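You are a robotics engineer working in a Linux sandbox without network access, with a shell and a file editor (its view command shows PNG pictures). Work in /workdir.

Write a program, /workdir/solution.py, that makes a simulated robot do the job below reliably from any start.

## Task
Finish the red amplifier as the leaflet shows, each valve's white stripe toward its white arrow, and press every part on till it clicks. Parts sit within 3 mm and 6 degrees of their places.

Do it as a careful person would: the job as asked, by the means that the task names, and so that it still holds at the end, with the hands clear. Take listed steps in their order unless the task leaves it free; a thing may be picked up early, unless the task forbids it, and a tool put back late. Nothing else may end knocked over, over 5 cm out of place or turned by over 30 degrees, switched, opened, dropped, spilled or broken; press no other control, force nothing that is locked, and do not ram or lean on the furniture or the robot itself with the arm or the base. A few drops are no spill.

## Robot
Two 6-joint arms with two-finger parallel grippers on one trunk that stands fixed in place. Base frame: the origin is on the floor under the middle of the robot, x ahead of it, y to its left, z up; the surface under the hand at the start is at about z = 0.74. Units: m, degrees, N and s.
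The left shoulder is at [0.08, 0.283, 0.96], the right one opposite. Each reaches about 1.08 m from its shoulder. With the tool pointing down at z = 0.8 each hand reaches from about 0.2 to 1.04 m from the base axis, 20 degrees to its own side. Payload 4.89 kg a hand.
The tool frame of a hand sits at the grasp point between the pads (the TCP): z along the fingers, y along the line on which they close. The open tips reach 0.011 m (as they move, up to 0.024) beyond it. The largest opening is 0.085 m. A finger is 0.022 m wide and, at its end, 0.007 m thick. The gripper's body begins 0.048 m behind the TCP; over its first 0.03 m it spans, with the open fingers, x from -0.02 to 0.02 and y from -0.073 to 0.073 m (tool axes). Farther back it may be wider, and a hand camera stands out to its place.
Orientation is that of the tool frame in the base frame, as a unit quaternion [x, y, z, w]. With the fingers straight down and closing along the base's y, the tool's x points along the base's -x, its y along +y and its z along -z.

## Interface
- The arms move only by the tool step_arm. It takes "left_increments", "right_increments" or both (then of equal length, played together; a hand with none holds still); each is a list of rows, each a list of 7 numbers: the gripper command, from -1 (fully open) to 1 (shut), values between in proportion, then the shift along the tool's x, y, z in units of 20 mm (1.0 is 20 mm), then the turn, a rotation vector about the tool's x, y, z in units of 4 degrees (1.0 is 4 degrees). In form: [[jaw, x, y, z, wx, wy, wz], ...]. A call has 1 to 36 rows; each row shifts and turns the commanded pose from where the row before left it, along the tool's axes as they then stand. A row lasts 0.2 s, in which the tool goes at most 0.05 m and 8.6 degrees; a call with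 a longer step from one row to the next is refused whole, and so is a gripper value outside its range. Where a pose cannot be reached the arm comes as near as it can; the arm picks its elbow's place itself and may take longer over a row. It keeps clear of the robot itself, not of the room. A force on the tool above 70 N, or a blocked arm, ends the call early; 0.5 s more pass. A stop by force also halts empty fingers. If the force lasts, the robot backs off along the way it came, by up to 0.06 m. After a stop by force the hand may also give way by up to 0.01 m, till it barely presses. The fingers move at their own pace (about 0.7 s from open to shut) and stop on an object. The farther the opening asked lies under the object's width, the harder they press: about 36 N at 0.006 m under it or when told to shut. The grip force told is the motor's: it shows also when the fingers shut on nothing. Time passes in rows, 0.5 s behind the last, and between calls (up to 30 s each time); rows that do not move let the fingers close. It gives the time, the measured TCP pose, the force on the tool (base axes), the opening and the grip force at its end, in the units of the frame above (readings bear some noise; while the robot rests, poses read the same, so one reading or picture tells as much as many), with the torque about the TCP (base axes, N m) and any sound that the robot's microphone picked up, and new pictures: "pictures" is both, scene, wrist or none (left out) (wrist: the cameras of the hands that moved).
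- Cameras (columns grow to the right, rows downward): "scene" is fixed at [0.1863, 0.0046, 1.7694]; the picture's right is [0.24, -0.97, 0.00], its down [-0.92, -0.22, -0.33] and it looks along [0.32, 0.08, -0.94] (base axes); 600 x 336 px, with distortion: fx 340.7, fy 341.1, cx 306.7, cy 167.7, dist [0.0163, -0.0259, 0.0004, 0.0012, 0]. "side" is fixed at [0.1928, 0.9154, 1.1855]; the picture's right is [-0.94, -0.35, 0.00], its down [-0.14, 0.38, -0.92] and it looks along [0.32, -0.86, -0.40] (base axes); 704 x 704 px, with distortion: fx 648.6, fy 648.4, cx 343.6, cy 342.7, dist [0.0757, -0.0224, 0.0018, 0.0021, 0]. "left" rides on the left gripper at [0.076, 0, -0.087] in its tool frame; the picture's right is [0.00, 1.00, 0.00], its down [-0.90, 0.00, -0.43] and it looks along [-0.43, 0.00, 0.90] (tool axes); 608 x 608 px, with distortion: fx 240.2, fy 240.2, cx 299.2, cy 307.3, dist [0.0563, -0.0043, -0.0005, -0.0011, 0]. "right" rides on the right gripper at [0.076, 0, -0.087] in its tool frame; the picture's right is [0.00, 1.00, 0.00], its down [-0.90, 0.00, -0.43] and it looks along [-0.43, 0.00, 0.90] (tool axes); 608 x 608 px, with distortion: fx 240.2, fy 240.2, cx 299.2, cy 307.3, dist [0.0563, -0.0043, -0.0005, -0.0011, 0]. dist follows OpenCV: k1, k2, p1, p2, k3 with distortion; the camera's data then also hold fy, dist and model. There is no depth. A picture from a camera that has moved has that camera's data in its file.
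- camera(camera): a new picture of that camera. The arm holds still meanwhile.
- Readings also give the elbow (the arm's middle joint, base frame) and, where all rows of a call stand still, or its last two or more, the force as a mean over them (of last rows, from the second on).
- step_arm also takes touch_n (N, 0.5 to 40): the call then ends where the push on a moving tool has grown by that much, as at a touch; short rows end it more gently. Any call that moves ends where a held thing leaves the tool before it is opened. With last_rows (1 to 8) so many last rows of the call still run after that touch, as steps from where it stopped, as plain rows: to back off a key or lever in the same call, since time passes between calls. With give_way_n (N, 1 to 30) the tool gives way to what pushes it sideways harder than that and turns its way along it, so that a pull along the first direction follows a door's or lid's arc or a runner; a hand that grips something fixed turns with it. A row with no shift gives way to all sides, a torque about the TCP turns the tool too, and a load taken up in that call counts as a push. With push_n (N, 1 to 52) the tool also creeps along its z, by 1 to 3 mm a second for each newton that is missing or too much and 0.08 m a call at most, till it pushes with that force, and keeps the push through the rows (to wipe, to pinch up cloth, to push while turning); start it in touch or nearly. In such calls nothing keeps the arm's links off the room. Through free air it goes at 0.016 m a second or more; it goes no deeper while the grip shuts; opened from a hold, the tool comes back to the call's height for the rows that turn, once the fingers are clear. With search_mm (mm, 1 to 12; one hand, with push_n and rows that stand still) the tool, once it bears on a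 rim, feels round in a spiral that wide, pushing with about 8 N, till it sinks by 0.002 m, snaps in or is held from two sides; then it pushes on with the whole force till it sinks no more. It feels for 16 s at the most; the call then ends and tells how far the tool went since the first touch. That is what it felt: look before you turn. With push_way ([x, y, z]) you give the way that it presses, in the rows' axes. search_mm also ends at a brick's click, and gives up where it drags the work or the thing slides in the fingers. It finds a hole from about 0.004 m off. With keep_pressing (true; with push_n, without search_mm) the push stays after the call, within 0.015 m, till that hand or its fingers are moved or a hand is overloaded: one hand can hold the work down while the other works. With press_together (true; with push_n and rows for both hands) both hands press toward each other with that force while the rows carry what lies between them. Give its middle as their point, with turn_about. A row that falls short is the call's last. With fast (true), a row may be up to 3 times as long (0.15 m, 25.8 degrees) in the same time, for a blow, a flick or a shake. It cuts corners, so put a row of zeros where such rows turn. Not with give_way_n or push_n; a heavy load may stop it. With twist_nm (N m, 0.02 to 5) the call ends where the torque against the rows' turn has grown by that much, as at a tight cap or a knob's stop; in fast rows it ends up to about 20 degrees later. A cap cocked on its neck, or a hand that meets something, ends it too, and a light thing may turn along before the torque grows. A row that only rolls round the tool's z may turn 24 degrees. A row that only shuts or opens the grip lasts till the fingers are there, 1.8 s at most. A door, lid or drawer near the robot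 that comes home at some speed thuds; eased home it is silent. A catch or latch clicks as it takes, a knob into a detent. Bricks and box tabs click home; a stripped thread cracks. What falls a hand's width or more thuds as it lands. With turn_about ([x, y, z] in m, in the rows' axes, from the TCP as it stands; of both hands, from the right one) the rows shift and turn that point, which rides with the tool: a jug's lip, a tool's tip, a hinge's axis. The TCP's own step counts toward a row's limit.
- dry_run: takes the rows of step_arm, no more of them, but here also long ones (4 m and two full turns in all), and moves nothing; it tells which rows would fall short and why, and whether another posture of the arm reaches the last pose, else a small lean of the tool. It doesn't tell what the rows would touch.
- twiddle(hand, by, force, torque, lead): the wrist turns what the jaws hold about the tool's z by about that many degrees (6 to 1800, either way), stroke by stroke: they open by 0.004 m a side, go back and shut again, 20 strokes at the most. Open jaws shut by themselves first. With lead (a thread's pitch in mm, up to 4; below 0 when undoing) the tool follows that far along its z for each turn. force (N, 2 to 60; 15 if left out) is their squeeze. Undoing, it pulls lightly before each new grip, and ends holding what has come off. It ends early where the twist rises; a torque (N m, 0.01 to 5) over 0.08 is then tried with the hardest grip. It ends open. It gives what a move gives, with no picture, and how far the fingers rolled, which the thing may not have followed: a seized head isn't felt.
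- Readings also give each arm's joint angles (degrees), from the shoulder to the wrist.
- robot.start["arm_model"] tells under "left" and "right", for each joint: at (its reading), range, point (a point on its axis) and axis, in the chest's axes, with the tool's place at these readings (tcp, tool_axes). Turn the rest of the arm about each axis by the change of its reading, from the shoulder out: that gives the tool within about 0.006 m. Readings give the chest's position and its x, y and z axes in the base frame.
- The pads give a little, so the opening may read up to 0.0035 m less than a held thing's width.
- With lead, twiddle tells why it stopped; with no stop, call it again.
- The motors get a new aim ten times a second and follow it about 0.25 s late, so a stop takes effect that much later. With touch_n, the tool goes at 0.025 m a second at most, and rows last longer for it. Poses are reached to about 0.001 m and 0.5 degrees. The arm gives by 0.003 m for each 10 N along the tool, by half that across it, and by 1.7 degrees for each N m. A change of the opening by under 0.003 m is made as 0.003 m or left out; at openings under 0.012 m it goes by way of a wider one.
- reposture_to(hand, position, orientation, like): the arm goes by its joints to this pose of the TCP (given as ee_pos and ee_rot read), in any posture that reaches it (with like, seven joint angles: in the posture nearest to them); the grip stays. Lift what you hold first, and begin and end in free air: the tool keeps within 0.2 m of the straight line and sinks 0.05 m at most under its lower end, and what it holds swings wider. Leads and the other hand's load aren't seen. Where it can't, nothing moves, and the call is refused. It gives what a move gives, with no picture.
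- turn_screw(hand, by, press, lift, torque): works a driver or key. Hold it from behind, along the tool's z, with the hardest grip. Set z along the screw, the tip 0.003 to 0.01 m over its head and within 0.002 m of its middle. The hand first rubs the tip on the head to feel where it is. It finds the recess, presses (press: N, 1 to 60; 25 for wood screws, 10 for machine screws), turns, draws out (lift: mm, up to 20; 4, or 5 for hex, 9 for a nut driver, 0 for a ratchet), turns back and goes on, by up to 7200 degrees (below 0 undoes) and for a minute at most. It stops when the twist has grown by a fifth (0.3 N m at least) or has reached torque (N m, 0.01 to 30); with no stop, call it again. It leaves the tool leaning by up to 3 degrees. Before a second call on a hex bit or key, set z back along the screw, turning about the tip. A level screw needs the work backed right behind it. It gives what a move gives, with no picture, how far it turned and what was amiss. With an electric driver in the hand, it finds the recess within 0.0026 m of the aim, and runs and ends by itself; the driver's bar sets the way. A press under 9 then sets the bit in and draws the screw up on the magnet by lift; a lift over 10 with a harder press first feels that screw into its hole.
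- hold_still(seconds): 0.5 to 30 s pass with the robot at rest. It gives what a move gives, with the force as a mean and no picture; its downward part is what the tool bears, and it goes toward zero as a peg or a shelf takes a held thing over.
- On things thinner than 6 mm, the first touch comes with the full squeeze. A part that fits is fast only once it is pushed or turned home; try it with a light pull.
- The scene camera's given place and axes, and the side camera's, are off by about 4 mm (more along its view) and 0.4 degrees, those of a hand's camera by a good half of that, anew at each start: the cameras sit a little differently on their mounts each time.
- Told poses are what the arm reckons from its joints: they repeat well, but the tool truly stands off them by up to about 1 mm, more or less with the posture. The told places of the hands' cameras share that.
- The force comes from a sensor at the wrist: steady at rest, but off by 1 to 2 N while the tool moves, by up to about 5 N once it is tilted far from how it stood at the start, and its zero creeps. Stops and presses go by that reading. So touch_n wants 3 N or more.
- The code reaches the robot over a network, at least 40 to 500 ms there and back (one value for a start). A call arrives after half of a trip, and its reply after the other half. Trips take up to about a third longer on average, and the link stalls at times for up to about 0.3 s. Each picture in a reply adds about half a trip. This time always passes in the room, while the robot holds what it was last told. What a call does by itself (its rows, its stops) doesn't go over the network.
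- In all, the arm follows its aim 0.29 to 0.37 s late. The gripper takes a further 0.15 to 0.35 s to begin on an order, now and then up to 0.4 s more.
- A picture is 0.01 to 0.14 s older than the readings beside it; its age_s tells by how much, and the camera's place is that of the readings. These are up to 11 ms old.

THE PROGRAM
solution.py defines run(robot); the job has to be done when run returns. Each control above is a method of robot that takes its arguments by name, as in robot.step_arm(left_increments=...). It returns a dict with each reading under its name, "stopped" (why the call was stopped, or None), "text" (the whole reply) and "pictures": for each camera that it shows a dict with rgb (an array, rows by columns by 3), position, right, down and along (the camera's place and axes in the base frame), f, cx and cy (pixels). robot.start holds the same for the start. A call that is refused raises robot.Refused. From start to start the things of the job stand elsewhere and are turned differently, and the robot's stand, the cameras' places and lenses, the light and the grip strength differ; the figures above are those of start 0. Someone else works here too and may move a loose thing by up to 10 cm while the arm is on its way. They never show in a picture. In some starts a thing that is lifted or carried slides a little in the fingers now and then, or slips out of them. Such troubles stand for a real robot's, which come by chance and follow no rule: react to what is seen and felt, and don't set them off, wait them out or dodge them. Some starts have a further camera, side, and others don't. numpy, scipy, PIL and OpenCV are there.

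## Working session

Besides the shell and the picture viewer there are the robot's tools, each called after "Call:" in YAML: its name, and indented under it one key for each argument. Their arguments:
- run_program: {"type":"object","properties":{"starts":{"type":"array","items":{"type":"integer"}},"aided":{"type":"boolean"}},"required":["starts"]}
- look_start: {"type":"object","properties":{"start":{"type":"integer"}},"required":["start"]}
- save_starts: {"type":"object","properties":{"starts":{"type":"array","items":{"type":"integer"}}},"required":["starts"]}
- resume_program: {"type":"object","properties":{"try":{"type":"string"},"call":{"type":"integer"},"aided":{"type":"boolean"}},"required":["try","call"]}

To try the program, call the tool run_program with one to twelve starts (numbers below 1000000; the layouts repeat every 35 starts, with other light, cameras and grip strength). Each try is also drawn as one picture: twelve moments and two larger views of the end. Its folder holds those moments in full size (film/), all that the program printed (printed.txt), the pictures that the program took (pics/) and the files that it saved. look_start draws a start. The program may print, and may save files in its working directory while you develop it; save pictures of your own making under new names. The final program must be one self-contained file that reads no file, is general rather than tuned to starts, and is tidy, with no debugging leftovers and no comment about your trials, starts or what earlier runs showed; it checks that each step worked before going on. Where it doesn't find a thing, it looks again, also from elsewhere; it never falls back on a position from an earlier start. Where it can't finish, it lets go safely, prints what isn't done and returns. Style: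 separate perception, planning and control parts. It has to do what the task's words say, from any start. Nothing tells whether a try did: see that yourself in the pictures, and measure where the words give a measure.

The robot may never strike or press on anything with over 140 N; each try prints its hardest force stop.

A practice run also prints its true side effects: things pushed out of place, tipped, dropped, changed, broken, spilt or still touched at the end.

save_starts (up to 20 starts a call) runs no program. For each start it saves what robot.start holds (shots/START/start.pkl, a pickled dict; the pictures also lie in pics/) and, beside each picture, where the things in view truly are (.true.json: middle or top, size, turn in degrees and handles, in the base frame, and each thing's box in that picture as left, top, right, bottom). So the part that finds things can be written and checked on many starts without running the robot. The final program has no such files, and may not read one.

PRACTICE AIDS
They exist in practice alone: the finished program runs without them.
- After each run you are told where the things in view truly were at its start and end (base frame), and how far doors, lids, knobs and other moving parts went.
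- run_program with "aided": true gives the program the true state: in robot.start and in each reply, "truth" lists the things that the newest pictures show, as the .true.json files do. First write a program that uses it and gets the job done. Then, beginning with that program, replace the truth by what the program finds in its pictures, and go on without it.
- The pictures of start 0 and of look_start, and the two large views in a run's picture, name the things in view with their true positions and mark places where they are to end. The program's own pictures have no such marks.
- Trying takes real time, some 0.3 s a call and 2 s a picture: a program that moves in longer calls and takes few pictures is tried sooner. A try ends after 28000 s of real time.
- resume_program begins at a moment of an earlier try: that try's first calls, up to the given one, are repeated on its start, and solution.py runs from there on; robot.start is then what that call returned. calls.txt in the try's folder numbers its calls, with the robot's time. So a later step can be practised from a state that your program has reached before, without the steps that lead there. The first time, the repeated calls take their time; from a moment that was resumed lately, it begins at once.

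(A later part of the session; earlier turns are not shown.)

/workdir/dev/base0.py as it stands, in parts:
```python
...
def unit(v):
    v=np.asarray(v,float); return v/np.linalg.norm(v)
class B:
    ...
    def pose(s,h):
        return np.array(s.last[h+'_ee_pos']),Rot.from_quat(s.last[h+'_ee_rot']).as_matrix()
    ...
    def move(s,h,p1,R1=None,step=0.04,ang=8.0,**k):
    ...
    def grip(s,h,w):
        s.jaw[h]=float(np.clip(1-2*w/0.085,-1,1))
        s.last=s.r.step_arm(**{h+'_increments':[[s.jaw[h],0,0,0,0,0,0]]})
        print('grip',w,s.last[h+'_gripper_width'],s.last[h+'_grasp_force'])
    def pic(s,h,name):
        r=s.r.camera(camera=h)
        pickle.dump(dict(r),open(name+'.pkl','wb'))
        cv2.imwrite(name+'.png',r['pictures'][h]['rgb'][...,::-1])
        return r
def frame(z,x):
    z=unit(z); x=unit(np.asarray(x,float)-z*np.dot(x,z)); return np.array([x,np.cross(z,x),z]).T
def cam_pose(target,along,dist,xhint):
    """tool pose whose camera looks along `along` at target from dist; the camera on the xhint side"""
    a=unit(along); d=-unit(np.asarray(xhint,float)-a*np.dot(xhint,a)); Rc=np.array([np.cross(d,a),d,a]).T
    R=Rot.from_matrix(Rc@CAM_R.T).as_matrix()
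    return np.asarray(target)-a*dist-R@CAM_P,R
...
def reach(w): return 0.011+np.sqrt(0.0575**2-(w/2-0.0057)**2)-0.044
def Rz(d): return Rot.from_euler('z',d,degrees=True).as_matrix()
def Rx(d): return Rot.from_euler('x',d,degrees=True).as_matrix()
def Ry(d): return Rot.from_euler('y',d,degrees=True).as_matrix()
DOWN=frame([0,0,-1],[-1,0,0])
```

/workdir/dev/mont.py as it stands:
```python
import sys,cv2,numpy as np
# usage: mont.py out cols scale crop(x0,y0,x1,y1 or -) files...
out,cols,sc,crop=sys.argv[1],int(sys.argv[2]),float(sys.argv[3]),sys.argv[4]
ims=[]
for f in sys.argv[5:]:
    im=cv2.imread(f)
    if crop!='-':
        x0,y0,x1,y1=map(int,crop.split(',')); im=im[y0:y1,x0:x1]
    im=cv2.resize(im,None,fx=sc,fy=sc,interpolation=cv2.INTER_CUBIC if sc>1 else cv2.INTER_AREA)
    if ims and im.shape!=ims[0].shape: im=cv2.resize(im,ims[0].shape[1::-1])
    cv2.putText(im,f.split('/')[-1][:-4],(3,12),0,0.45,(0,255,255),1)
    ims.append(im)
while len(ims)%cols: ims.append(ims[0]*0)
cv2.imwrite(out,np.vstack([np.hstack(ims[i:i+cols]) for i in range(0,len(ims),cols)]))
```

Call:
run_program:
  starts: [0]
  aided: true

```text
start 0: the program ran to its end; ended at 68 s after 42 calls; force stops 0; side effects: none; picture: runs/005_start0/film.png
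truly, at the start (base frame, m): headphone amplifier middle [0.414, -0.003, 0.784], turned 76.0 degrees; short valve middle [0.23, 0.256, 0.751], turned 0.0 degrees; tall valve middle [0.366, 0.146, 0.751], turned -90.0 degrees; tall valve middle [0.432, 0.346, 0.75], turned -7.0 degrees; short valve shield middle [0.594, 0.305, 0.756], turned -162.0 degrees; tall valve shield middle [0.36, 0.475, 0.756], turned 89.0 degrees; tall valve shield middle [0.498, 0.214, 0.77], turned -178.0 degrees; volume knob middle [0.44, -0.249, 0.759], turned -54.0 degrees; tone knob middle [0.525, -0.157, 0.752], turned 85.0 degrees; jack adapter middle [0.475, -0.205, 0.779], turned -90.0 degrees; amplifier leaflet middle [0.699, 0.11, 0.873], turned -95.0 degrees; knob board middle [0.405, -0.205, 0.761], turned -90.0 degrees; recorder case middle [0.485, 0.61, 0.749], turned -90.0 degrees; valve board middle [0.405, 0.255, 0.747], turned -90.0 degrees
truly, at the end (base frame, m): headphone amplifier middle [0.414, -0.003, 0.784], turned 76.0 degrees; short valve middle [0.23, 0.256, 0.751], turned 0.0 degrees; tall valve middle [0.366, 0.146, 0.751], turned -90.0 degrees; tall valve middle [0.432, 0.346, 0.75], turned -7.0 degrees; short valve shield middle [0.594, 0.305, 0.756], turned -162.0 degrees; tall valve shield middle [0.36, 0.475, 0.756], turned 89.0 degrees; tall valve shield middle [0.498, 0.214, 0.77], turned -178.0 degrees; volume knob middle [0.44, -0.249, 0.759], turned -54.0 degrees; tone knob middle [0.525, -0.157, 0.752], turned 85.0 degrees; jack adapter middle [0.475, -0.205, 0.779], turned -90.0 degrees; amplifier leaflet middle [0.699, 0.11, 0.873], turned -95.0 degrees; knob board middle [0.405, -0.205, 0.761], turned -90.0 degrees; valve board middle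 [0.405, 0.255, 0.747], turned -90.0 degrees
19.1]
right_elbow: [0.1551, -0.3901, 1.3729]
right joints allow a turn about the tool's z of: [150.0, -190.0]
chest position: [0.0001, 0.0001, 0.9601]
chest axes: [[1.0, 0.0, 0.0], [0.0, 1.0, 0.0], [0.0, 0.0, 1.0]]
grip 0.05 0.0504 0.0
time_s: 33.2
left_ee_pos: [0.4999, 0.031, 0.9391]
left_ee_rot: [-0.653, 0.655, -0.265, -0.273]
left_ft_force: [-0.7, 0.2, -1.3]
left_mean force: [-0.6, 0.41, -1.3]
left_wrist_torque: [-0.15, -0.02, 0.01]
left_gripper_width: 0.0504
left_grasp_force: 0.0
left_joint angles: [10.5, 13.6, 0.0, 121.7, 144.8, 46.1, 104.3]
left_elbow: [0.1571, 0.3949, 1.373]
right_ee_pos: [0.4999, -0.0064, 0.9565]
right_ee_rot: [0.002, 0.925, 0.38, 0.002]
right_ft_force: [0.9, -1.6, 0.3]
right_mean force: [0.8, -1.67, 0.07]
right_wrist_torque: [0.1, 0.12, 0.08]
right_gripper_width: 0.0
right_grasp_force: 27.5
right_joint angles: [13.5, 13.6, 0.0, 119.5, 146.5, 47.0, 19.1]
right_elbow: [0.1551, -0.3901, 1.3729]
left joints allow a turn about the tool's z of: [280.0, -70.0]
chest position: [0.0001, 0.0001, 0.9601]
chest axes: [[1.0, 0.0, 0.0], [0.0, 1.0, 0.0], [0.0, 0.0, 1.0]]
move left [0.5    0.0695 0.9795] err [-0.5    -0.2975  0.3025] 0.33 [5.8, 6.3, 0.0, 121.9, 134.4, 45.1, 98.5] [0.1, -0.1, -1.2]
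grip 0.085 0.0852 0.0
move left [0.5312 0.0403 0.9503] err [ 0.1868 -0.0478 -0.1478] 0.2 [8.8, 24.4, 0.0, 95.8, 93.0, 45.7, -13.2] [0.8, 0.5, -0.5]
move right [ 0.4999 -0.0065  0.9565] err [ 0.2  0.2 -0.1] 0.37 [13.4, 13.7, 0.0, 119.5, 146.4, 46.6, -71.2] [0.7, -1.4, 0.3]
move right [ 0.4999 -0.0065  0.9565] err [0.5 0.1 0.1] 0.27 [13.6, 13.6, 0.0, 119.5, 146.7, 47.2, -160.6] [0.3, -1.7, -0.1]
move right [ 0.4999 -0.0065  0.9565] err [-0.3 -0.2 -0.1] 0.21 [13.5, 13.6, 0.0, 119.4, 146.1, 47.0, -116.1] [0.6, -1.4, 0.0]
move right [ 0.4999 -0.0065  0.9565] err [ 0.2  0.1 -0.2] 0.25 [13.5, 13.7, 0.0, 119.4, 146.2, 46.8, -71.0] [1.1, -1.6, 0.3]
move right [ 0.4999 -0.0065  0.9565] err [-0.1  0.  -0.1] 0.22 [13.5, 13.6, 0.0, 119.6, 146.8, 46.9, -25.9] [1.0, -1.2, -0.2]
move right [ 0.4999 -0.0065  0.9565] err [ 0.  -0.3 -0.1] 0.34 [13.6, 13.5, 0.0, 119.5, 146.5, 47.3, 19.4] [0.7, -1.9, 0.3]
move right [ 0.4999 -0.0065  0.9565] err [ 0.1 -0.3  0. ] 0.31 [13.5, 13.5, 0.0, 119.6, 146.6, 47.1, 63.8] [0.6, -1.8, 0.4]
move right [ 0.4999 -0.0065  0.9565] err [ 0.1 -0.1  0.2] 0.11 [13.5, 13.6, 0.0, 119.5, 146.3, 46.9, 108.9] [0.9, -2.0, 0.0]
move right [ 0.4999 -0.0065  0.9565] err [ 0.2 -0.2 -0.1] 0.21 [13.6, 13.5, 0.0, 119.5, 146.6, 47.2, 154.4] [0.3, -1.3, -0.2]
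```

```bash
cd /workdir/runs/005_start0; grep -E '^(move|grip|stopped)' printed.txt | head -20; python3 /workdir/dev/mont.py /tmp/a.png 4 1.5 150,200,450,450 pre.png at.png held.png r_far.png l_far.png r_at.png l_at.png r_held.png;  python3 /workdir/dev/mont.py /tmp/b.png 4 3 220,250,370,360 roll?.png
```

```text
move right [ 0.5  -0.3   1.05] err [ 0.   0.8 -0.2] 0.26 [-1.8, -6.2, 0.0, 109.7, 103.6, 89.9, -1.8] [0.2, 0.2, 0.4]
move left [0.3   0.256 1.   ] err [ 0.5 -0.4 -1. ] 0.32 [7.0, -32.2, 0.0, 133.9, 102.0, 90.0, 97.0] [0.7, 0.6, 0.0]
grip 0.04 0.0404 0.0
move left [0.23  0.271 0.8  ] err [12.5 -3.2 37.7] 0.2 [5.5, -28.6, 0.0, 158.9, 130.4, 90.0, 95.4] [-0.1, -0.1, 0.6]
move left [0.23   0.271  0.7673] err [12.7    -3.2    68.9007] 0.2 [5.5, -28.2, 0.0, 159.1, 131.0, 90.0, 95.4] [0.1, -0.1, 0.3]
grip 0.0 0.0 24.5
move left [0.23  0.271 0.93 ] err [-0.4  0.7  0.2] 0.27 [4.6, -45.4, 0.0, 148.2, 103.1, 89.9, 94.5] [-0.7, -0.2, 0.0]
move left [0.5    0.0319 0.9419] err [-0.2    -1.1794 -2.8794] 0.8 [10.6, 13.6, 0.0, 121.5, 144.5, 46.2, 104.2] [-0.4, 0.9, -0.6]
move right [ 0.5    -0.0461  0.9961] err [-0.1    -0.2855  0.4855] 0.27 [8.7, 6.6, 0.0, 119.1, 134.1, 45.7, 11.8] [1.0, -1.8, 0.6]
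grip 0.04 0.04 0.0
move right [ 0.5    -0.0067  0.9567] err [ 0.      0.2281 -0.4281] 0.26 [13.4, 13.7, 0.0, 119.6, 146.7, 46.5, 19.0] [1.1, -1.7, 0.0]
grip 0 0.0 28.0
grip 0.05 0.0504 0.0
move left [0.5    0.0695 0.9795] err [-0.5    -0.2975  0.3025] 0.33 [5.8, 6.3, 0.0, 121.9, 134.4, 45.1, 98.5] [0.1, -0.1, -1.2]
grip 0.085 0.0852 0.0
move left [0.5312 0.0403 0.9503] err [ 0.1868 -0.0478 -0.1478] 0.2 [8.8, 24.4, 0.0, 95.8, 93.0, 45.7, -13.2] [0.8, 0.5, -0.5]
move right [ 0.4999 -0.0065  0.9565] err [ 0.2  0.2 -0.1] 0.37 [13.4, 13.7, 0.0, 119.5, 146.4, 46.6, -71.2] [0.7, -1.4, 0.3]
move right [ 0.4999 -0.0065  0.9565] err [0.5 0.1 0.1] 0.27 [13.6, 13.6, 0.0, 119.5, 146.7, 47.2, -160.6] [0.3, -1.7, -0.1]
move right [ 0.4999 -0.0065  0.9565] err [-0.3 -0.2 -0.1] 0.21 [13.5, 13.6, 0.0, 119.4, 146.1, 47.0, -116.1] [0.6, -1.4, 0.0]
move right [ 0.4999 -0.0065  0.9565] err [ 0.2  0.1 -0.2] 0.25 [13.5, 13.7, 0.0, 119.4, 146.2, 46.8, -71.0] [1.1, -1.6, 0.3]
```

View /tmp/a.png

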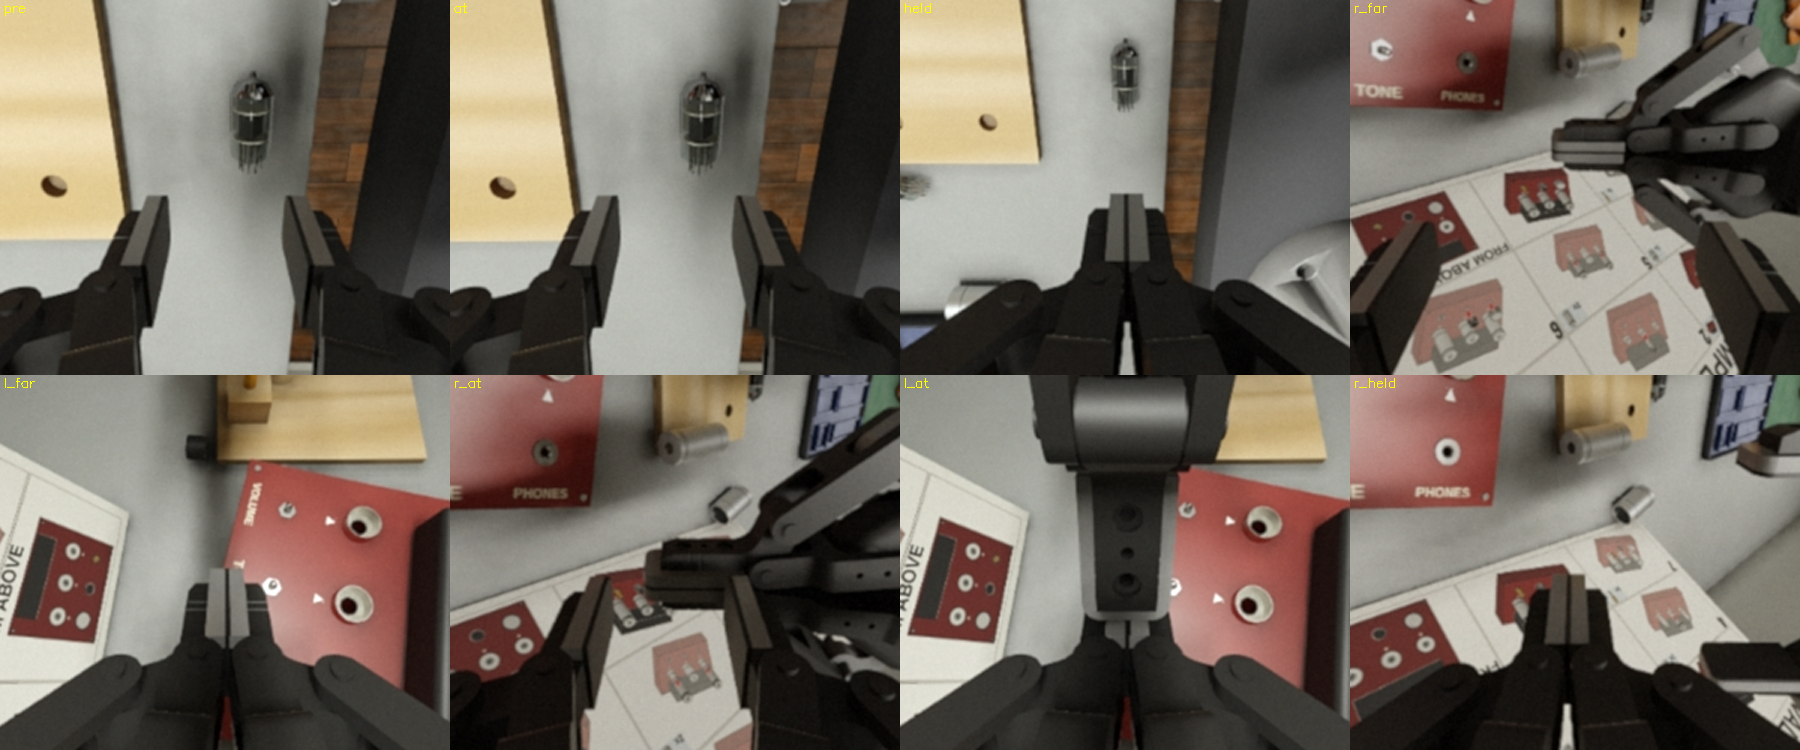

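View /tmp/b.png

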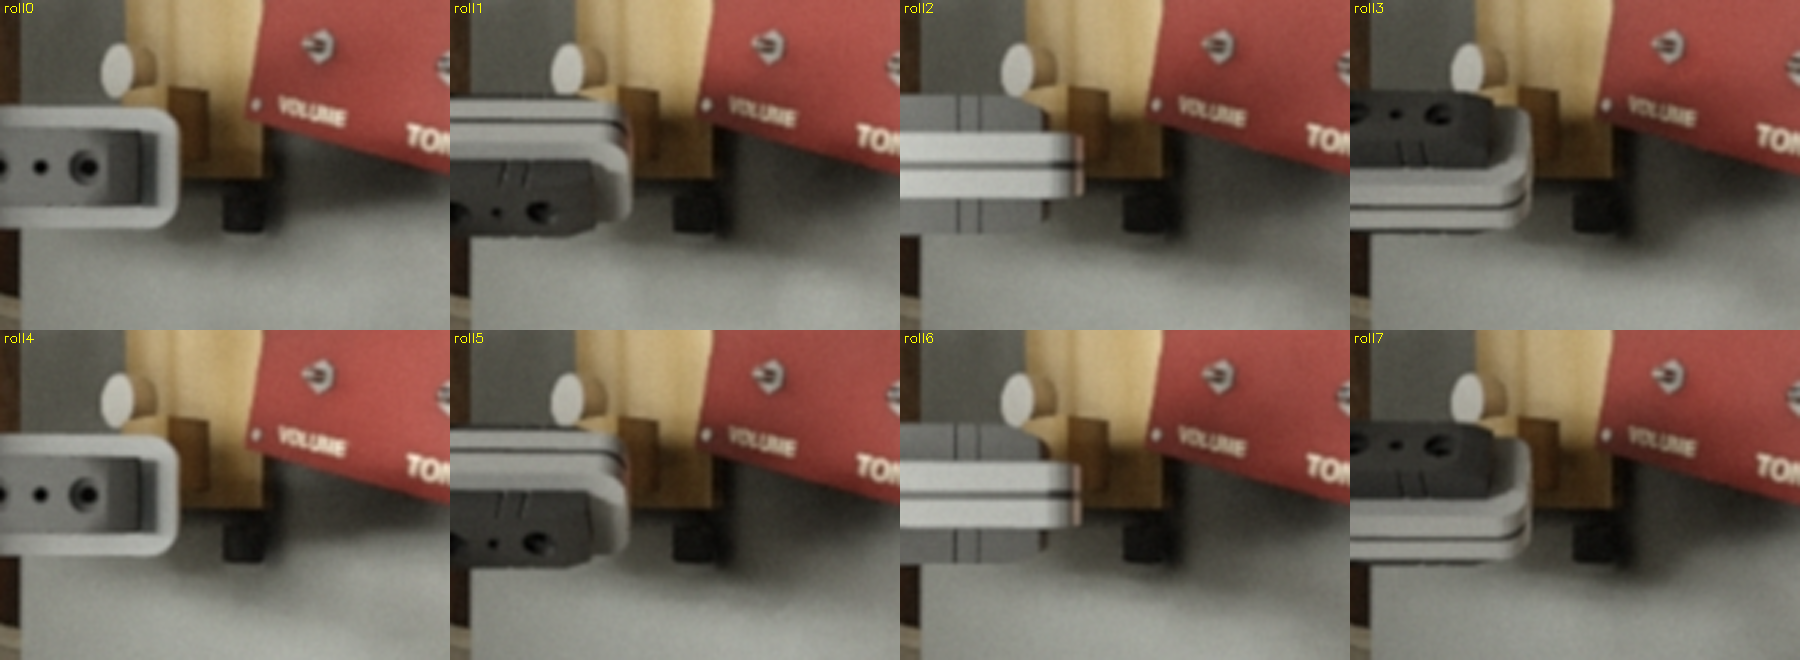

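```bash
cd /workdir/dev && cat >> base0.py <<'E'
def dry(b,h,p1,R1):
    p0,R0=b.pose(h)
    row=[b.jaw[h],*(R0.T@(np.asarray(p1)-p0)/0.02),*(Rot.from_matrix(R0.T@R1).as_rotvec(degrees=True)/4)]
    r=b.r.dry_run(**{h+'_increments':[[float(x) for x in row]]})
    return r
E
cat > e2.py <<'E'
def run(robot):
    b=B(robot)
    b.move('right',[0.5,-0.3,1.05],DOWN)
    b.move('left',[0.38,0.25,1.0],DOWN)
    print(dry(b,'left',[0.3,0.256,0.77],DOWN))
    print(dry(b,'left',[0.23,0.256,0.77],DOWN))
    print(dry(b,'left',[0.23,0.256,0.77],Ry(20)@DOWN))
    print(dry(b,'right',[0.23,0.256,0.77],DOWN))
    print(dry(b,'left',[0.5,-0.28,1.05],DOWN))
    print(dry(b,'left',[0.5,0.2,0.6],DOWN))
    R=Rx(-22)@DOWN
    b.move('left',[0.38,0.17,0.95],R)
    b.grip('left',0.034)
    c=np.array([0.379,0.146,0.7505]); d=reach(0.021)-0.003
    b.move('left',c-R[:,2]*(d+0.04),R)
    b.pic('left','pre')
    b.move('left',c-R[:,2]*d,R,step=0.01,touch_n=6)
    b.pic('left','at')
    b.grip('left',0.0)
    b.move('left',c-R[:,2]*(d+0.16),R)
    b.pic('left','held')
    H=np.array([0.5,0.02,0.93])
    zl=unit([0,-1,-1]); ax=unit([0,-1,1])
    Rl=frame(zl,ax)
    b.move('left',H-zl*d,Rl)
    tip=H+ax*(0.02)
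    Rr=frame(-ax,[-1,0,0])
    b.move('right',tip+ax*0.08,Rr); b.pic('right','r_far'); b.pic('left','l_far')
    b.grip('right',0.04)
    b.move('right',tip+ax*(reach(0.021)),Rr,step=0.01,touch_n=6); b.pic('right','r_at'); b.pic('left','l_at')
    b.grip('right',0); print(b.last['right_ft_force'],b.last['left_ft_force'])
    b.grip('left',0.05)
    b.move('left',H-zl*0.07,Rl)
    b.grip('left',0.085)
    b.pic('right','r_held')
    p,R=b.pose('right')
    b.move('left',*cam_pose(H,zl,0.14,[-1,0,0]))
    for i,a in enumerate(range(-180,151,45)):
        b.move('right',p,R@Rz(a/2) if i==0 else R@Rz(a)); 
        if i==0: b.move('right',p,R@Rz(a))
        b.pic('left',f'roll{i}')
E
cat base0.py e2.py > ../solution.py
```

```text
(no output)
```

Call:
run_program:
  starts: [0]
  aided: true

```text
start 0: the program ran to its end; ended at 72 s after 48 calls; force stops 0; side effects: valve left is still touched; picture: runs/006_start0/film.png
truly, at the start (base frame, m): headphone amplifier middle [0.414, -0.003, 0.784], turned 76.0 degrees; short valve middle [0.23, 0.256, 0.751], turned 0.0 degrees; tall valve middle [0.366, 0.146, 0.751], turned -90.0 degrees; tall valve middle [0.432, 0.346, 0.75], turned -7.0 degrees; short valve shield middle [0.594, 0.305, 0.756], turned -162.0 degrees; tall valve shield middle [0.36, 0.475, 0.756], turned 89.0 degrees; tall valve shield middle [0.498, 0.214, 0.77], turned -178.0 degrees; volume knob middle [0.44, -0.249, 0.759], turned -54.0 degrees; tone knob middle [0.525, -0.157, 0.752], turned 85.0 degrees; jack adapter middle [0.475, -0.205, 0.779], turned -90.0 degrees; amplifier leaflet middle [0.699, 0.11, 0.873], turned -95.0 degrees; knob board middle [0.405, -0.205, 0.761], turned -90.0 degrees; recorder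 case middle [0.485, 0.61, 0.749], turned -90.0 degrees; valve board middle [0.405, 0.255, 0.747], turned -90.0 degrees
truly, at the end (base frame, m): headphone amplifier middle [0.414, -0.003, 0.784], turned 76.0 degrees; short valve middle [0.23, 0.256, 0.751], turned 0.0 degrees; tall valve middle [0.5, 0.01, 0.939], turned 155.0 degrees; tall valve middle [0.432, 0.346, 0.75], turned -7.0 degrees; short valve shield middle [0.594, 0.305, 0.756], turned -162.0 degrees; tall valve shield middle [0.36, 0.475, 0.756], turned 89.0 degrees; tall valve shield middle [0.498, 0.214, 0.77], turned -178.0 degrees; volume knob middle [0.44, -0.249, 0.759], turned -54.0 degrees; tone knob middle [0.525, -0.157, 0.752], turned 85.0 degrees; jack adapter middle [0.475, -0.205, 0.779], turned -90.0 degrees; amplifier leaflet middle [0.699, 0.11, 0.873], turned -95.0 degrees; knob board middle [0.405, -0.205, 0.761], turned -90.0 degrees; valve board middle [0.405, 0.255, 0.747], turned -90.0 degrees
], 'yaw': -90.0, 'tilt': 0, 'foot_top_z': [0.74, 0.752]}], 'pictures': {}}
move left [0.38 0.17 0.95] err [ 0.2 -0.2  0.9] 0.15 [4.5, -14.4, 0.0, 135.0, 122.4, 68.2, 4.8] [-0.5, 1.1, -0.5]
grip 0.034 0.0336 0.0
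move left [0.379  0.169  0.8073] err [-0.4    -0.4631 -0.0357] 0.22 [4.7, 8.0, 0.0, 146.1, 156.0, 68.0, 5.0] [-0.3, 0.5, -0.1]
move left [0.379  0.154  0.7702] err [-0.8    -0.1789 -0.3484] 0.48 [7.1, 17.4, 0.0, 146.0, 165.9, 68.0, 7.6] [0.3, 0.9, -0.7]
grip 0.0 0.0204 35.8
move left [0.379  0.2139 0.9186] err [-0.1    -0.4159  0.5022] 0.36 [-3.1, -15.0, 0.0, 139.9, 123.9, 68.3, -3.2] [0.0, -0.6, -1.5]
move left [0.5    0.0351 0.9451] err [-0.2    -0.6609  0.0391] 0.13 [10.1, 12.7, 0.0, 121.9, 144.4, 46.0, 103.9] [-0.1, 0.9, -1.8]
move right [ 0.5    -0.0507  1.0007] err [-0.4     0.3107  0.7893] 0.24 [8.2, 5.8, 0.0, 119.0, 132.8, 45.7, 11.2] [0.9, -2.1, 0.2]
grip 0.04 0.04 0.2
move right [ 0.5    -0.0113  0.9613] err [-0.3    -0.3757 -0.2243] 0.37 [12.8, 12.8, 0.0, 119.5, 144.8, 46.5, 18.3] [1.8, -1.9, 0.1]
grip 0 0.0204 36.2
[1.1, -1.1, 1.2] [-0.4, -0.6, -1.8]
grip 0.05 0.0504 0.0
move left [0.5    0.0695 0.9795] err [0.1    0.2025 0.2025] 0.12 [5.8, 6.4, 0.0, 121.6, 133.6, 45.3, 97.9] [-0.2, -0.1, -2.2]
grip 0.085 0.0852 0.1
move left [0.5312 0.0403 0.9503] err [-0.3132 -0.6478 -0.4478] 0.47 [8.9, 24.5, 0.0, 95.6, 92.5, 45.8, -13.5] [-0.5, 0.4, -1.5]
move right [ 0.4997 -0.0118  0.9612] err [ 0.3  0.2 -0.6] 0.28 [12.9, 12.8, 0.0, 119.5, 144.8, 46.8, -71.7] [0.2, -2.2, 0.3]
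move right [ 0.4997 -0.0118  0.9612] err [ 0.3  0.1 -0.6] 0.63 [12.7, 12.9, 0.0, 119.6, 144.8, 46.2, -162.5] [0.4, -1.4, 0.4]
move right [ 0.4997 -0.0118  0.9612] err [0.1 0.2 0.2] 0.38 [12.9, 12.7, 0.0, 119.5, 144.8, 46.8, -116.3] [0.6, -1.6, 0.3]
move right [ 0.4997 -0.0118  0.9612] err [-0.2  0.1  0.1] 0.16 [12.8, 12.7, 0.0, 119.6, 144.9, 46.3, -71.7] [0.5, -2.0, -0.1]
move right [ 0.4997 -0.0118  0.9612] err [-0.4  0.2  1. ] 0.37 [12.7, 12.7, 0.0, 119.6, 144.8, 46.2, -26.6] [1.1, -1.3, 0.3]
move right [ 0.4997 -0.0118  0.9612] err [-0.2  0.2 -0.4] 0.26 [12.9, 12.7, 0.0, 119.5, 144.7, 46.9, 18.4] [0.9, -1.9, 0.7]
move right [ 0.4997 -0.0118  0.9612] err [-0.3 -0.8 -0.9] 0.41 [12.7, 12.7, 0.0, 119.9, 145.4, 46.4, 63.1] [1.0, -1.6, 0.3]
move right [ 0.4997 -0.0118  0.9612] err [0.  0.1 0. ] 0.22 [12.8, 12.7, 0.0, 119.4, 144.4, 46.4, 108.1] [0.7, -1.8, 0.3]
move right [ 0.4997 -0.0118  0.9612] err [0.  0.2 0.2] 0.32 [12.9, 12.7, 0.0, 119.5, 144.8, 46.7, 153.4] [0.6, -1.7, 0.0]
```

```bash
cd /workdir/runs/006_start0; head -24 printed.txt | cut -c1-900; python3 /workdir/dev/mont.py /tmp/a.png 4 1.5 150,200,450,450 pre.png at.png held.png r_far.png l_far.png r_at.png l_at.png r_held.png;  python3 /workdir/dev/mont.py /tmp/b.png 4 3 220,250,370,360 roll?.png
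```

```text
move right [ 0.5  -0.3   1.05] err [ 0.   0.2 -0.3] 0.26 [-1.9, -6.2, 0.0, 109.7, 103.7, 89.9, -1.9] [0.5, 0.0, 0.2]
move left [0.38 0.25 1.  ] err [-0.2 -0.5 -0.6] 0.16 [6.4, -18.7, 0.0, 126.8, 108.1, 90.1, 6.5] [0.4, 0.6, -0.3]
{'stopped': None, 'text': 'every row is in reach', 'every row is in reach': '', 'truth': [{'name': 'headphone amplifier', 'centre': [0.414, -0.003, 0.784], 'size': [0.21, 0.18, 0.088], 'yaw': 76.0, 'tilt': 0, 'foot_top_z': [0.74, 0.828]}, {'name': 'short valve', 'centre': [0.23, 0.256, 0.751], 'size': [0.021, 0.021, 0.049], 'yaw': 0.0, 'tilt': 90, 'foot_top_z': [0.736, 0.765]}, {'name': 'tall valve', 'centre': [0.366, 0.146, 0.751], 'size': [0.021, 0.021, 0.071], 'yaw': -90.0, 'tilt': 90, 'foot_top_z': [0.736, 0.765]}, {'name': 'tall valve', 'centre': [0.432, 0.346, 0.75], 'size': [0.021, 0.021, 0.071], 'yaw': -7.0, 'tilt': 90, 'foot_top_z': [0.74, 0.761]}, {'name': 'short valve shield', 'centre': [0.594, 0.305, 0.756], 'size': [0.032, 0.032, 0.05], 'yaw': -162.0, 'tilt': 90, 'foot_top_z': [0.735, 0.777]}, {'name': 'tall valve shield', 'centre': [0.36, 0.475, 0.756], 'size': [0.032, 0.03
{'stopped': None, 'text': "left hand would fall short: row 1 (row 1: the arm would meet the robot's body; short by 0.05 m and 0.0 degrees; another posture of the arm reaches the last pose)", 'left hand would fall short': "row 1 (row 1: the arm would meet the robot's body; short by 0.05 m and 0.0 degrees; another posture of the arm reaches the last pose)", 'truth': [{'name': 'headphone amplifier', 'centre': [0.414, -0.003, 0.784], 'size': [0.21, 0.18, 0.088], 'yaw': 76.0, 'tilt': 0, 'foot_top_z': [0.74, 0.828]}, {'name': 'short valve', 'centre': [0.23, 0.256, 0.751], 'size': [0.021, 0.021, 0.049], 'yaw': 0.0, 'tilt': 90, 'foot_top_z': [0.736, 0.765]},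 {'name': 'tall valve', 'centre': [0.366, 0.146, 0.751], 'size': [0.021, 0.021, 0.071], 'yaw': -90.0, 'tilt': 90, 'foot_top_z': [0.736, 0.765]}, {'name': 'tall valve', 'centre': [0.432, 0.346, 0.75], 'size': [0.021, 0.021, 0.071], 'yaw': -7.0
{'stopped': None, 'text': 'every row is in reach', 'every row is in reach': '', 'truth': [{'name': 'headphone amplifier', 'centre': [0.414, -0.003, 0.784], 'size': [0.21, 0.18, 0.088], 'yaw': 76.0, 'tilt': 0, 'foot_top_z': [0.74, 0.828]}, {'name': 'short valve', 'centre': [0.23, 0.256, 0.751], 'size': [0.021, 0.021, 0.049], 'yaw': 0.0, 'tilt': 90, 'foot_top_z': [0.736, 0.765]}, {'name': 'tall valve', 'centre': [0.366, 0.146, 0.751], 'size': [0.021, 0.021, 0.071], 'yaw': -90.0, 'tilt': 90, 'foot_top_z': [0.736, 0.765]}, {'name': 'tall valve', 'centre': [0.432, 0.346, 0.75], 'size': [0.021, 0.021, 0.071], 'yaw': -7.0, 'tilt': 90, 'foot_top_z': [0.74, 0.761]}, {'name': 'short valve shield', 'centre': [0.594, 0.305, 0.756], 'size': [0.032, 0.032, 0.05], 'yaw': -162.0, 'tilt': 90, 'foot_top_z': [0.735, 0.777]}, {'name': 'tall valve shield', 'centre': [0.36, 0.475, 0.756], 'size': [0.032, 0.03
{'stopped': None, 'text': 'every row is in reach', 'every row is in reach': '', 'truth': [{'name': 'headphone amplifier', 'centre': [0.414, -0.003, 0.784], 'size': [0.21, 0.18, 0.088], 'yaw': 76.0, 'tilt': 0, 'foot_top_z': [0.74, 0.828]}, {'name': 'short valve', 'centre': [0.23, 0.256, 0.751], 'size': [0.021, 0.021, 0.049], 'yaw': 0.0, 'tilt': 90, 'foot_top_z': [0.736, 0.765]}, {'name': 'tall valve', 'centre': [0.366, 0.146, 0.751], 'size': [0.021, 0.021, 0.071], 'yaw': -90.0, 'tilt': 90, 'foot_top_z': [0.736, 0.765]}, {'name': 'tall valve', 'centre': [0.432, 0.346, 0.75], 'size': [0.021, 0.021, 0.071], 'yaw': -7.0, 'tilt': 90, 'foot_top_z': [0.74,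 0.761]}, {'name': 'short valve shield', 'centre': [0.594, 0.305, 0.756], 'size': [0.032, 0.032, 0.05], 'yaw': -162.0, 'tilt': 90, 'foot_top_z': [0.735, 0.777]}, {'name': 'tall valve shield', 'centre': [0.36, 0.475, 0.756], 'size': [0.032, 0.03
{'stopped': None, 'text': 'left hand would fall short: row 1 (row 1: the arm would meet the other arm; short by 0.064 m and 0.0 degrees; no clear posture reaches the last pose from here; it does with the tool turned by [-30.0, 0.0, 0.0] degrees about the base axes)', 'left hand would fall short': 'row 1 (row 1: the arm would meet the other arm; short by 0.064 m and 0.0 degrees; no clear posture reaches the last pose from here; it does with the tool turned by [-30.0, 0.0, 0.0] degrees about the base axes)', 'truth': [{'name': 'headphone amplifier', 'centre': [0.414, -0.003, 0.784], 'size': [0.21, 0.18, 0.088], 'yaw': 76.0, 'tilt': 0, 'foot_top_z': [0.74, 0.828]}, {'name': 'short valve', 'centre': [0.23, 0.256, 0.751], 'size': [0.021, 0.021, 0.049], 'yaw': 0.0, 'tilt': 90, 'foot_top_z': [0.736, 0.765]}, {'name': 'tall valve', 'centre': [0.366, 0.146, 0.751], 'size': [0.021, 0.021, 0.071], 
{'stopped': None, 'text': 'every row is in reach', 'every row is in reach': '', 'truth': [{'name': 'headphone amplifier', 'centre': [0.414, -0.003, 0.784], 'size': [0.21, 0.18, 0.088], 'yaw': 76.0, 'tilt': 0, 'foot_top_z': [0.74, 0.828]}, {'name': 'short valve', 'centre': [0.23, 0.256, 0.751], 'size': [0.021, 0.021, 0.049], 'yaw': 0.0, 'tilt': 90, 'foot_top_z': [0.736, 0.765]}, {'name': 'tall valve', 'centre': [0.366, 0.146, 0.751], 'size': [0.021, 0.021, 0.071], 'yaw': -90.0, 'tilt': 90, 'foot_top_z': [0.736, 0.765]}, {'name': 'tall valve', 'centre': [0.432, 0.346, 0.75], 'size': [0.021, 0.021, 0.071], 'yaw': -7.0, 'tilt': 90, 'foot_top_z': [0.74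, 0.761]}, {'name': 'short valve shield', 'centre': [0.594, 0.305, 0.756], 'size': [0.032, 0.032, 0.05], 'yaw': -162.0, 'tilt': 90, 'foot_top_z': [0.735, 0.777]}, {'name': 'tall valve shield', 'centre': [0.36, 0.475, 0.756], 'size': [0.032, 0.03
move left [0.38 0.17 0.95] err [ 0.2 -0.2  0.9] 0.15 [4.5, -14.4, 0.0, 135.0, 122.4, 68.2, 4.8] [-0.5, 1.1, -0.5]
grip 0.034 0.0336 0.0
move left [0.379  0.169  0.8073] err [-0.4    -0.4631 -0.0357] 0.22 [4.7, 8.0, 0.0, 146.1, 156.0, 68.0, 5.0] [-0.3, 0.5, -0.1]
move left [0.379  0.154  0.7702] err [-0.8    -0.1789 -0.3484] 0.48 [7.1, 17.4, 0.0, 146.0, 165.9, 68.0, 7.6] [0.3, 0.9, -0.7]
grip 0.0 0.0204 35.8
move left [0.379  0.2139 0.9186] err [-0.1    -0.4159  0.5022] 0.36 [-3.1, -15.0, 0.0, 139.9, 123.9, 68.3, -3.2] [0.0, -0.6, -1.5]
move left [0.5    0.0351 0.9451] err [-0.2    -0.6609  0.0391] 0.13 [10.1, 12.7, 0.0, 121.9, 144.4, 46.0, 103.9] [-0.1, 0.9, -1.8]
move right [ 0.5    -0.0507  1.0007] err [-0.4     0.3107  0.7893] 0.24 [8.2, 5.8, 0.0, 119.0, 132.8, 45.7, 11.2] [0.9, -2.1, 0.2]
grip 0.04 0.04 0.2
move right [ 0.5    -0.0113  0.9613] err [-0.3    -0.3757 -0.2243] 0.37 [12.8, 12.8, 0.0, 119.5, 144.8, 46.5, 18.3] [1.8, -1.9, 0.1]
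grip 0 0.0204 36.2
[1.1, -1.1, 1.2] [-0.4, -0.6, -1.8]
grip 0.05 0.0504 0.0
move left [0.5    0.0695 0.9795] err [0.1    0.2025 0.2025] 0.12 [5.8, 6.4, 0.0, 121.6, 133.6, 45.3, 97.9] [-0.2, -0.1, -2.2]
grip 0.085 0.0852 0.1
move left [0.5312 0.0403 0.9503] err [-0.3132 -0.6478 -0.4478] 0.47 [8.9, 24.5, 0.0, 95.6, 92.5, 45.8, -13.5] [-0.5, 0.4, -1.5]
```

View /tmp/a.png

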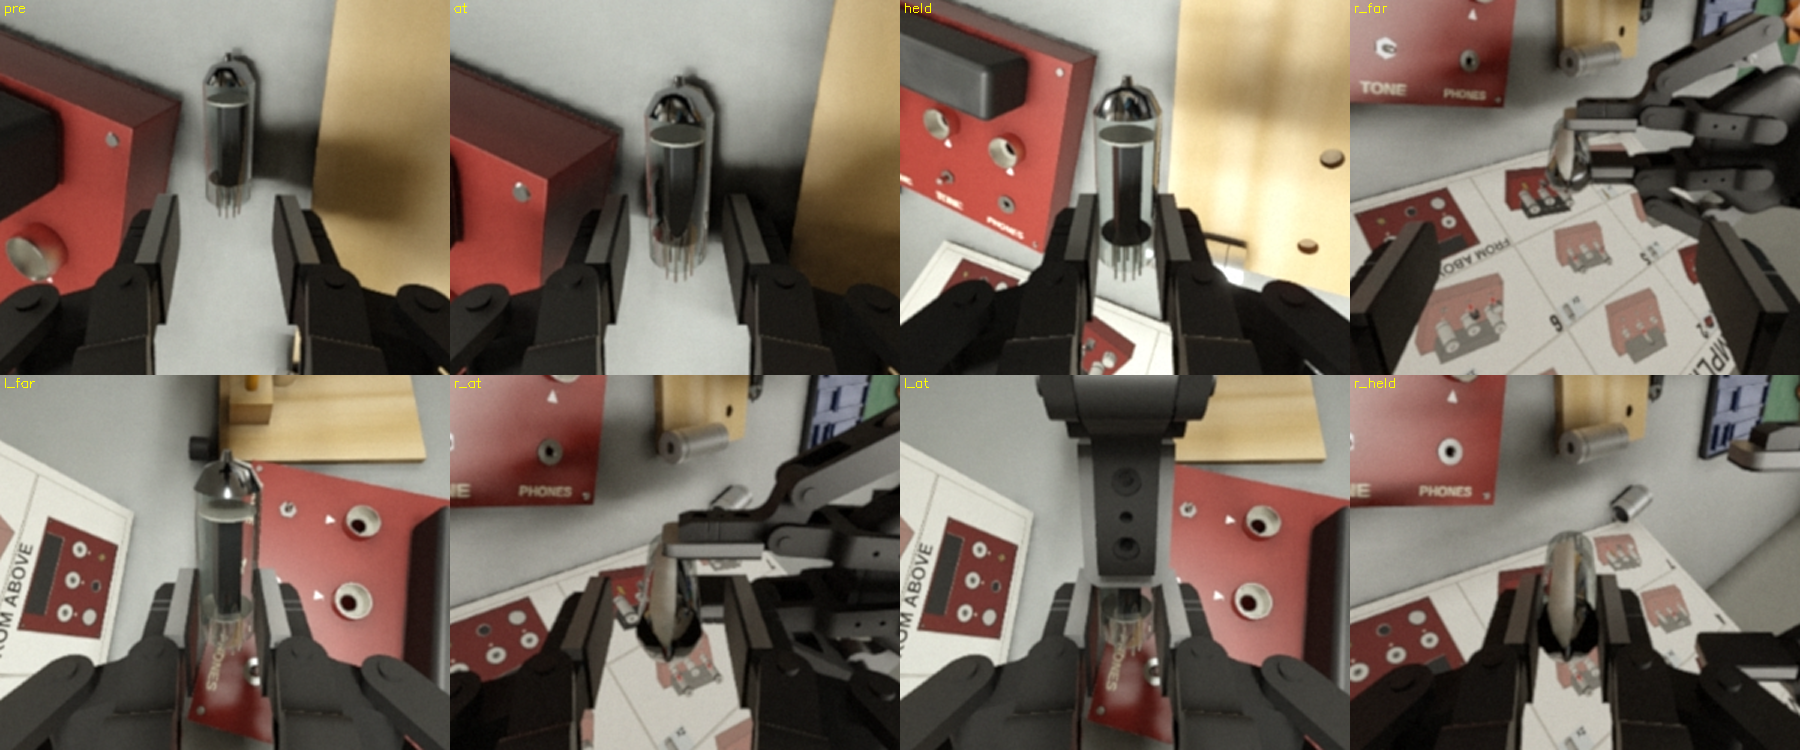

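View /tmp/b.png

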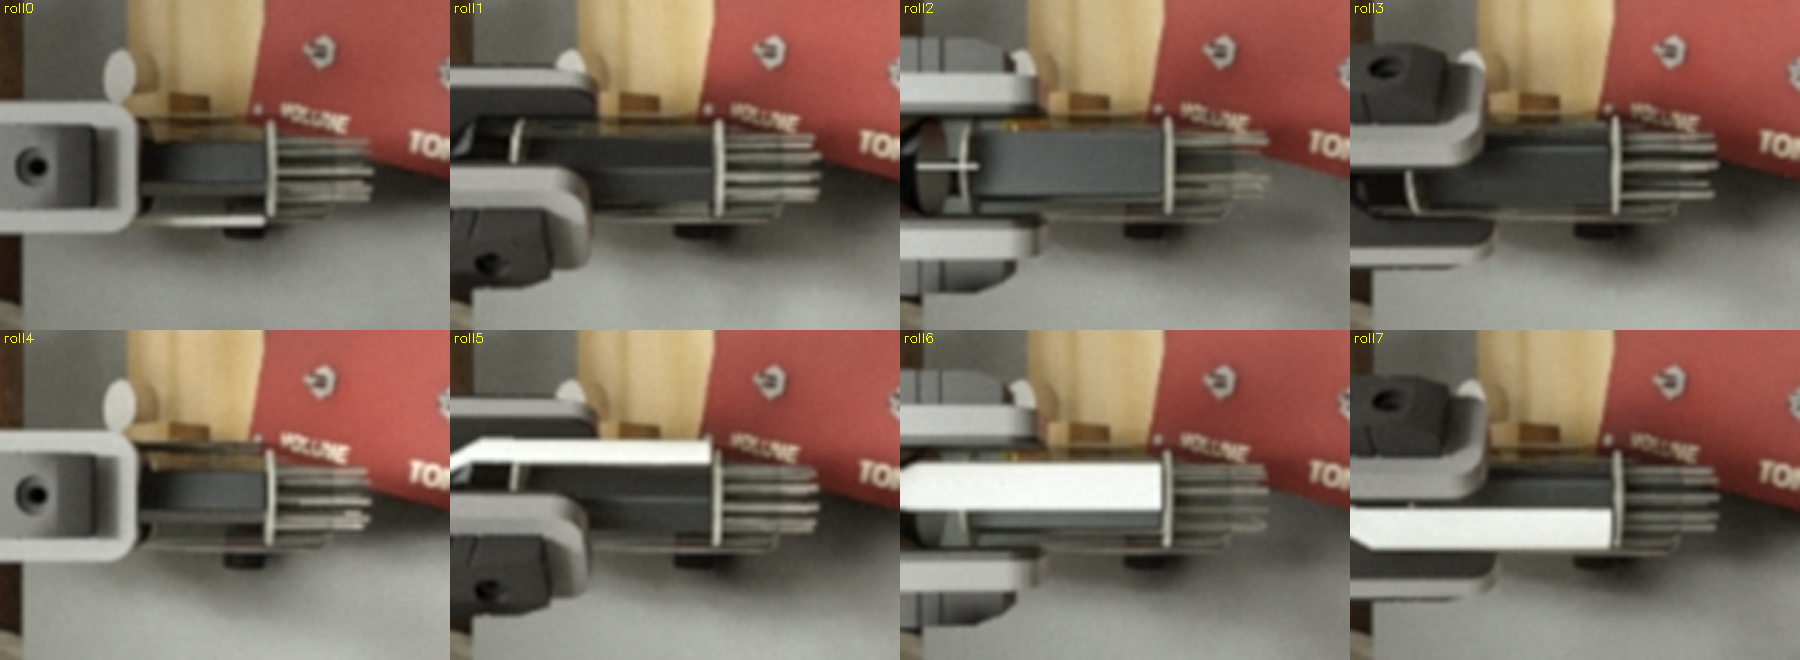

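```bash
cd /workdir/dev && cat > cams.py <<'E'
import pickle,numpy as np
from scipy.spatial.transform import Rotation as Rot
np.set_printoptions(precision=4,suppress=True,linewidth=200)
for s in list(range(0,35,3)):
    st=pickle.load(open(f'../shots/{s}/start.pkl','rb'))
    for h in ('left','right')[:1+(s<4)]:
        p=st['pictures'][h]; R=Rot.from_quat(st[h+'_ee_rot']).as_matrix()
        print(s,h,R.T@(p['position']-st[h+'_ee_pos']),R.T@p['along'],p['f'],p['cx'],p['cy'],p['dist'],p['rgb'].shape[:2],st['pictures']['scene']['position'],st['pictures']['scene']['f'],st['pictures']['side']['position'])
E
python3 cams.py
cat > geo.py <<'E'
import numpy as np,cv2,pickle
np.set_printoptions(precision=4,suppress=True,linewidth=200)
def proj(p,X):
    X=np.asarray(X,float); d=X-p['position']
    z=d@p['along']; x=d@p['right']/z; y=d@p['down']/z
    k1,k2,p1,p2,k3=p['dist']; r=x*x+y*y; f=1+r*(k1+r*(k2+r*k3))
    return np.stack([p['f']*(x*f+2*p1*x*y+p2*(r+2*x*x))+p['cx'],p['fy']*(y*f+p1*(r+2*y*y)+2*p2*x*y)+p['cy']],-1)
def load(f):
    r=pickle.load(open(f,'rb')); return list(r['pictures'].values())[0]
def ortho(p,o,ex,ey,w,h,res):
    u=np.arange(-w/2,w/2+1e-9,res); v=np.arange(h/2,-h/2-1e-9,-res)
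    X=np.asarray(o)+u[None,:,None]*np.asarray(ex)+v[:,None,None]*np.asarray(ey)
    m=proj(p,X).astype(np.float32)
    return cv2.remap(p['rgb'][...,::-1].copy(),m[...,0],m[...,1],cv2.INTER_CUBIC)
E
python3 - <<'E'
from geo import *
a=np.radians(76); ex=np.array([np.cos(a),np.sin(a),0]); ey=np.array([-ex[1],ex[0],0])
ps=[load(f'../runs/003_start0/{n}.pkl') for n in ('amp','amp2','kb')]
rows=[]
for z in (0.785,0.799):
    r=[]
    for p in ps:
        im=ortho(p,[0.414,-0.003,z],ex,ey,0.24,0.2,0.0004)
        for k in range(-12,13): cv2.line(im,(300+k*25,0),(300+k*25,500),(0,255,0) if k%5==0 else (80,120,80),1) if k%5==0 or 1 else 0
        for k in range(-10,11): cv2.line(im,(0,250+k*25),(600,250+k*25),(0,255,0) if k%5==0 else (80,120,80),1)
        r.append(im)
    rows.append(np.hstack(r))
cv2.imwrite('/tmp/a.png',np.vstack(rows))
E
```

```text
0 left [ 0.0757 -0.0001 -0.0869] [-0.4292 -0.0011  0.9032] 240.2 299.2 307.3 [ 0.0563 -0.0043 -0.0005 -0.0011  0.    ] (608, 608) [0.1863 0.0046 1.7694] 340.7 [0.1928 0.9154 1.1855]
0 right [ 0.0758 -0.0002 -0.0874] [-0.4309 -0.0004  0.9024] 240.2 299.2 307.3 [ 0.0563 -0.0043 -0.0005 -0.0011  0.    ] (608, 608) [0.1863 0.0046 1.7694] 340.7 [0.1928 0.9154 1.1855]
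3 left [ 0.0755  0.0001 -0.0867] [-0.4318  0.0007  0.9019] 240.2 299.2 307.3 [ 0.0563 -0.0043 -0.0005 -0.0011  0.    ] (608, 608) [ 0.6598 -0.1749  1.7499] 307.5 [ 0.2286 -1.0557  1.3354]
3 right [ 0.0756  0.0001 -0.0879] [-0.4312  0.0006  0.9022] 240.2 299.2 307.3 [ 0.0563 -0.0043 -0.0005 -0.0011  0.    ] (608, 608) [ 0.6598 -0.1749  1.7499] 307.5 [ 0.2286 -1.0557  1.3354]
6 left [ 0.0757 -0.0004 -0.0869] [-0.431   0.0008  0.9023] 240.2 299.2 307.3 [ 0.0563 -0.0043 -0.0005 -0.0011  0.    ] (608, 608) [ 0.0408 -0.2382  1.7954] 336.3 [0.2668 0.8742 1.1606]
9 left [ 0.0756  0.0001 -0.0869] [-0.4302  0.0018  0.9027] 240.2 299.2 307.3 [ 0.0563 -0.0043 -0.0005 -0.0011  0.    ] (608, 608) [ 0.1717 -0.0392  1.7981] 422.5 [ 0.184  -0.7877  1.1531]
12 left [ 0.0755 -0.0003 -0.0871] [-0.429   0.0014  0.9033] 240.2 299.2 307.3 [ 0.0563 -0.0043 -0.0005 -0.0011  0.    ] (608, 608) [0.2872 0.0716 1.7745] 438.8 [ 0.1875 -0.7124  1.1428]
15 left [ 0.0757  0.     -0.0869] [-0.431  -0.0003  0.9024] 240.2 299.2 307.3 [ 0.0563 -0.0043 -0.0005 -0.0011  0.    ] (608, 608) [ 0.3233 -0.0119  1.805 ] 432.2 [ 0.1188 -0.7636  1.163 ]
18 left [ 0.0758  0.0002 -0.0868] [-0.4319 -0.0008  0.9019] 240.2 299.2 307.3 [ 0.0563 -0.0043 -0.0005 -0.0011  0.    ] (608, 608) [ 0.184  -0.0082  1.7349] 393.2 [0.453  0.7474 1.1979]
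21 left [ 0.076  -0.0003 -0.0869] [-0.4308 -0.0006  0.9024] 240.2 299.2 307.3 [ 0.0563 -0.0043 -0.0005 -0.0011  0.    ] (608, 608) [0.1953 0.2475 1.7052] 357.1 [ 0.135  -0.709   1.1721]
24 left [ 0.0759 -0.0001 -0.0868] [-0.4309 -0.0002  0.9024] 240.2 299.2 307.3 [ 0.0563 -0.0043 -0.0005 -0.0011  0.    ] (608, 608) [ 0.017  -0.1387  2.0859] 452.4 [ 0.0219 -0.7042  1.192 ]
27 left [ 0.0758 -0.0003 -0.0867] [-0.4306  0.0017  0.9025] 240.2 299.2 307.3 [ 0.0563 -0.0043 -0.0005 -0.0011  0.    ] (608, 608) [0.2225 0.0205 1.7747] 363.6 [0.0535 0.7791 1.1734]
30 left [ 0.0754  0.0001 -0.0873] [-0.4287 -0.0007  0.9034] 240.2 299.2 307.3 [ 0.0563 -0.0043 -0.0005 -0.0011  0.    ] (608, 608) [0.2515 0.0644 1.7742] 383.2 [-0.0224 -1.0142  1.2688]
33 left [ 0.076   0.     -0.0868] [-0.431   0.002   0.9024] 240.2 299.2 307.3 [ 0.0563 -0.0043 -0.0005 -0.0011  0.    ] (608, 608) [0.0838 0.0123 2.0857] 452.4 [0.2488 0.9353 1.1156]
```

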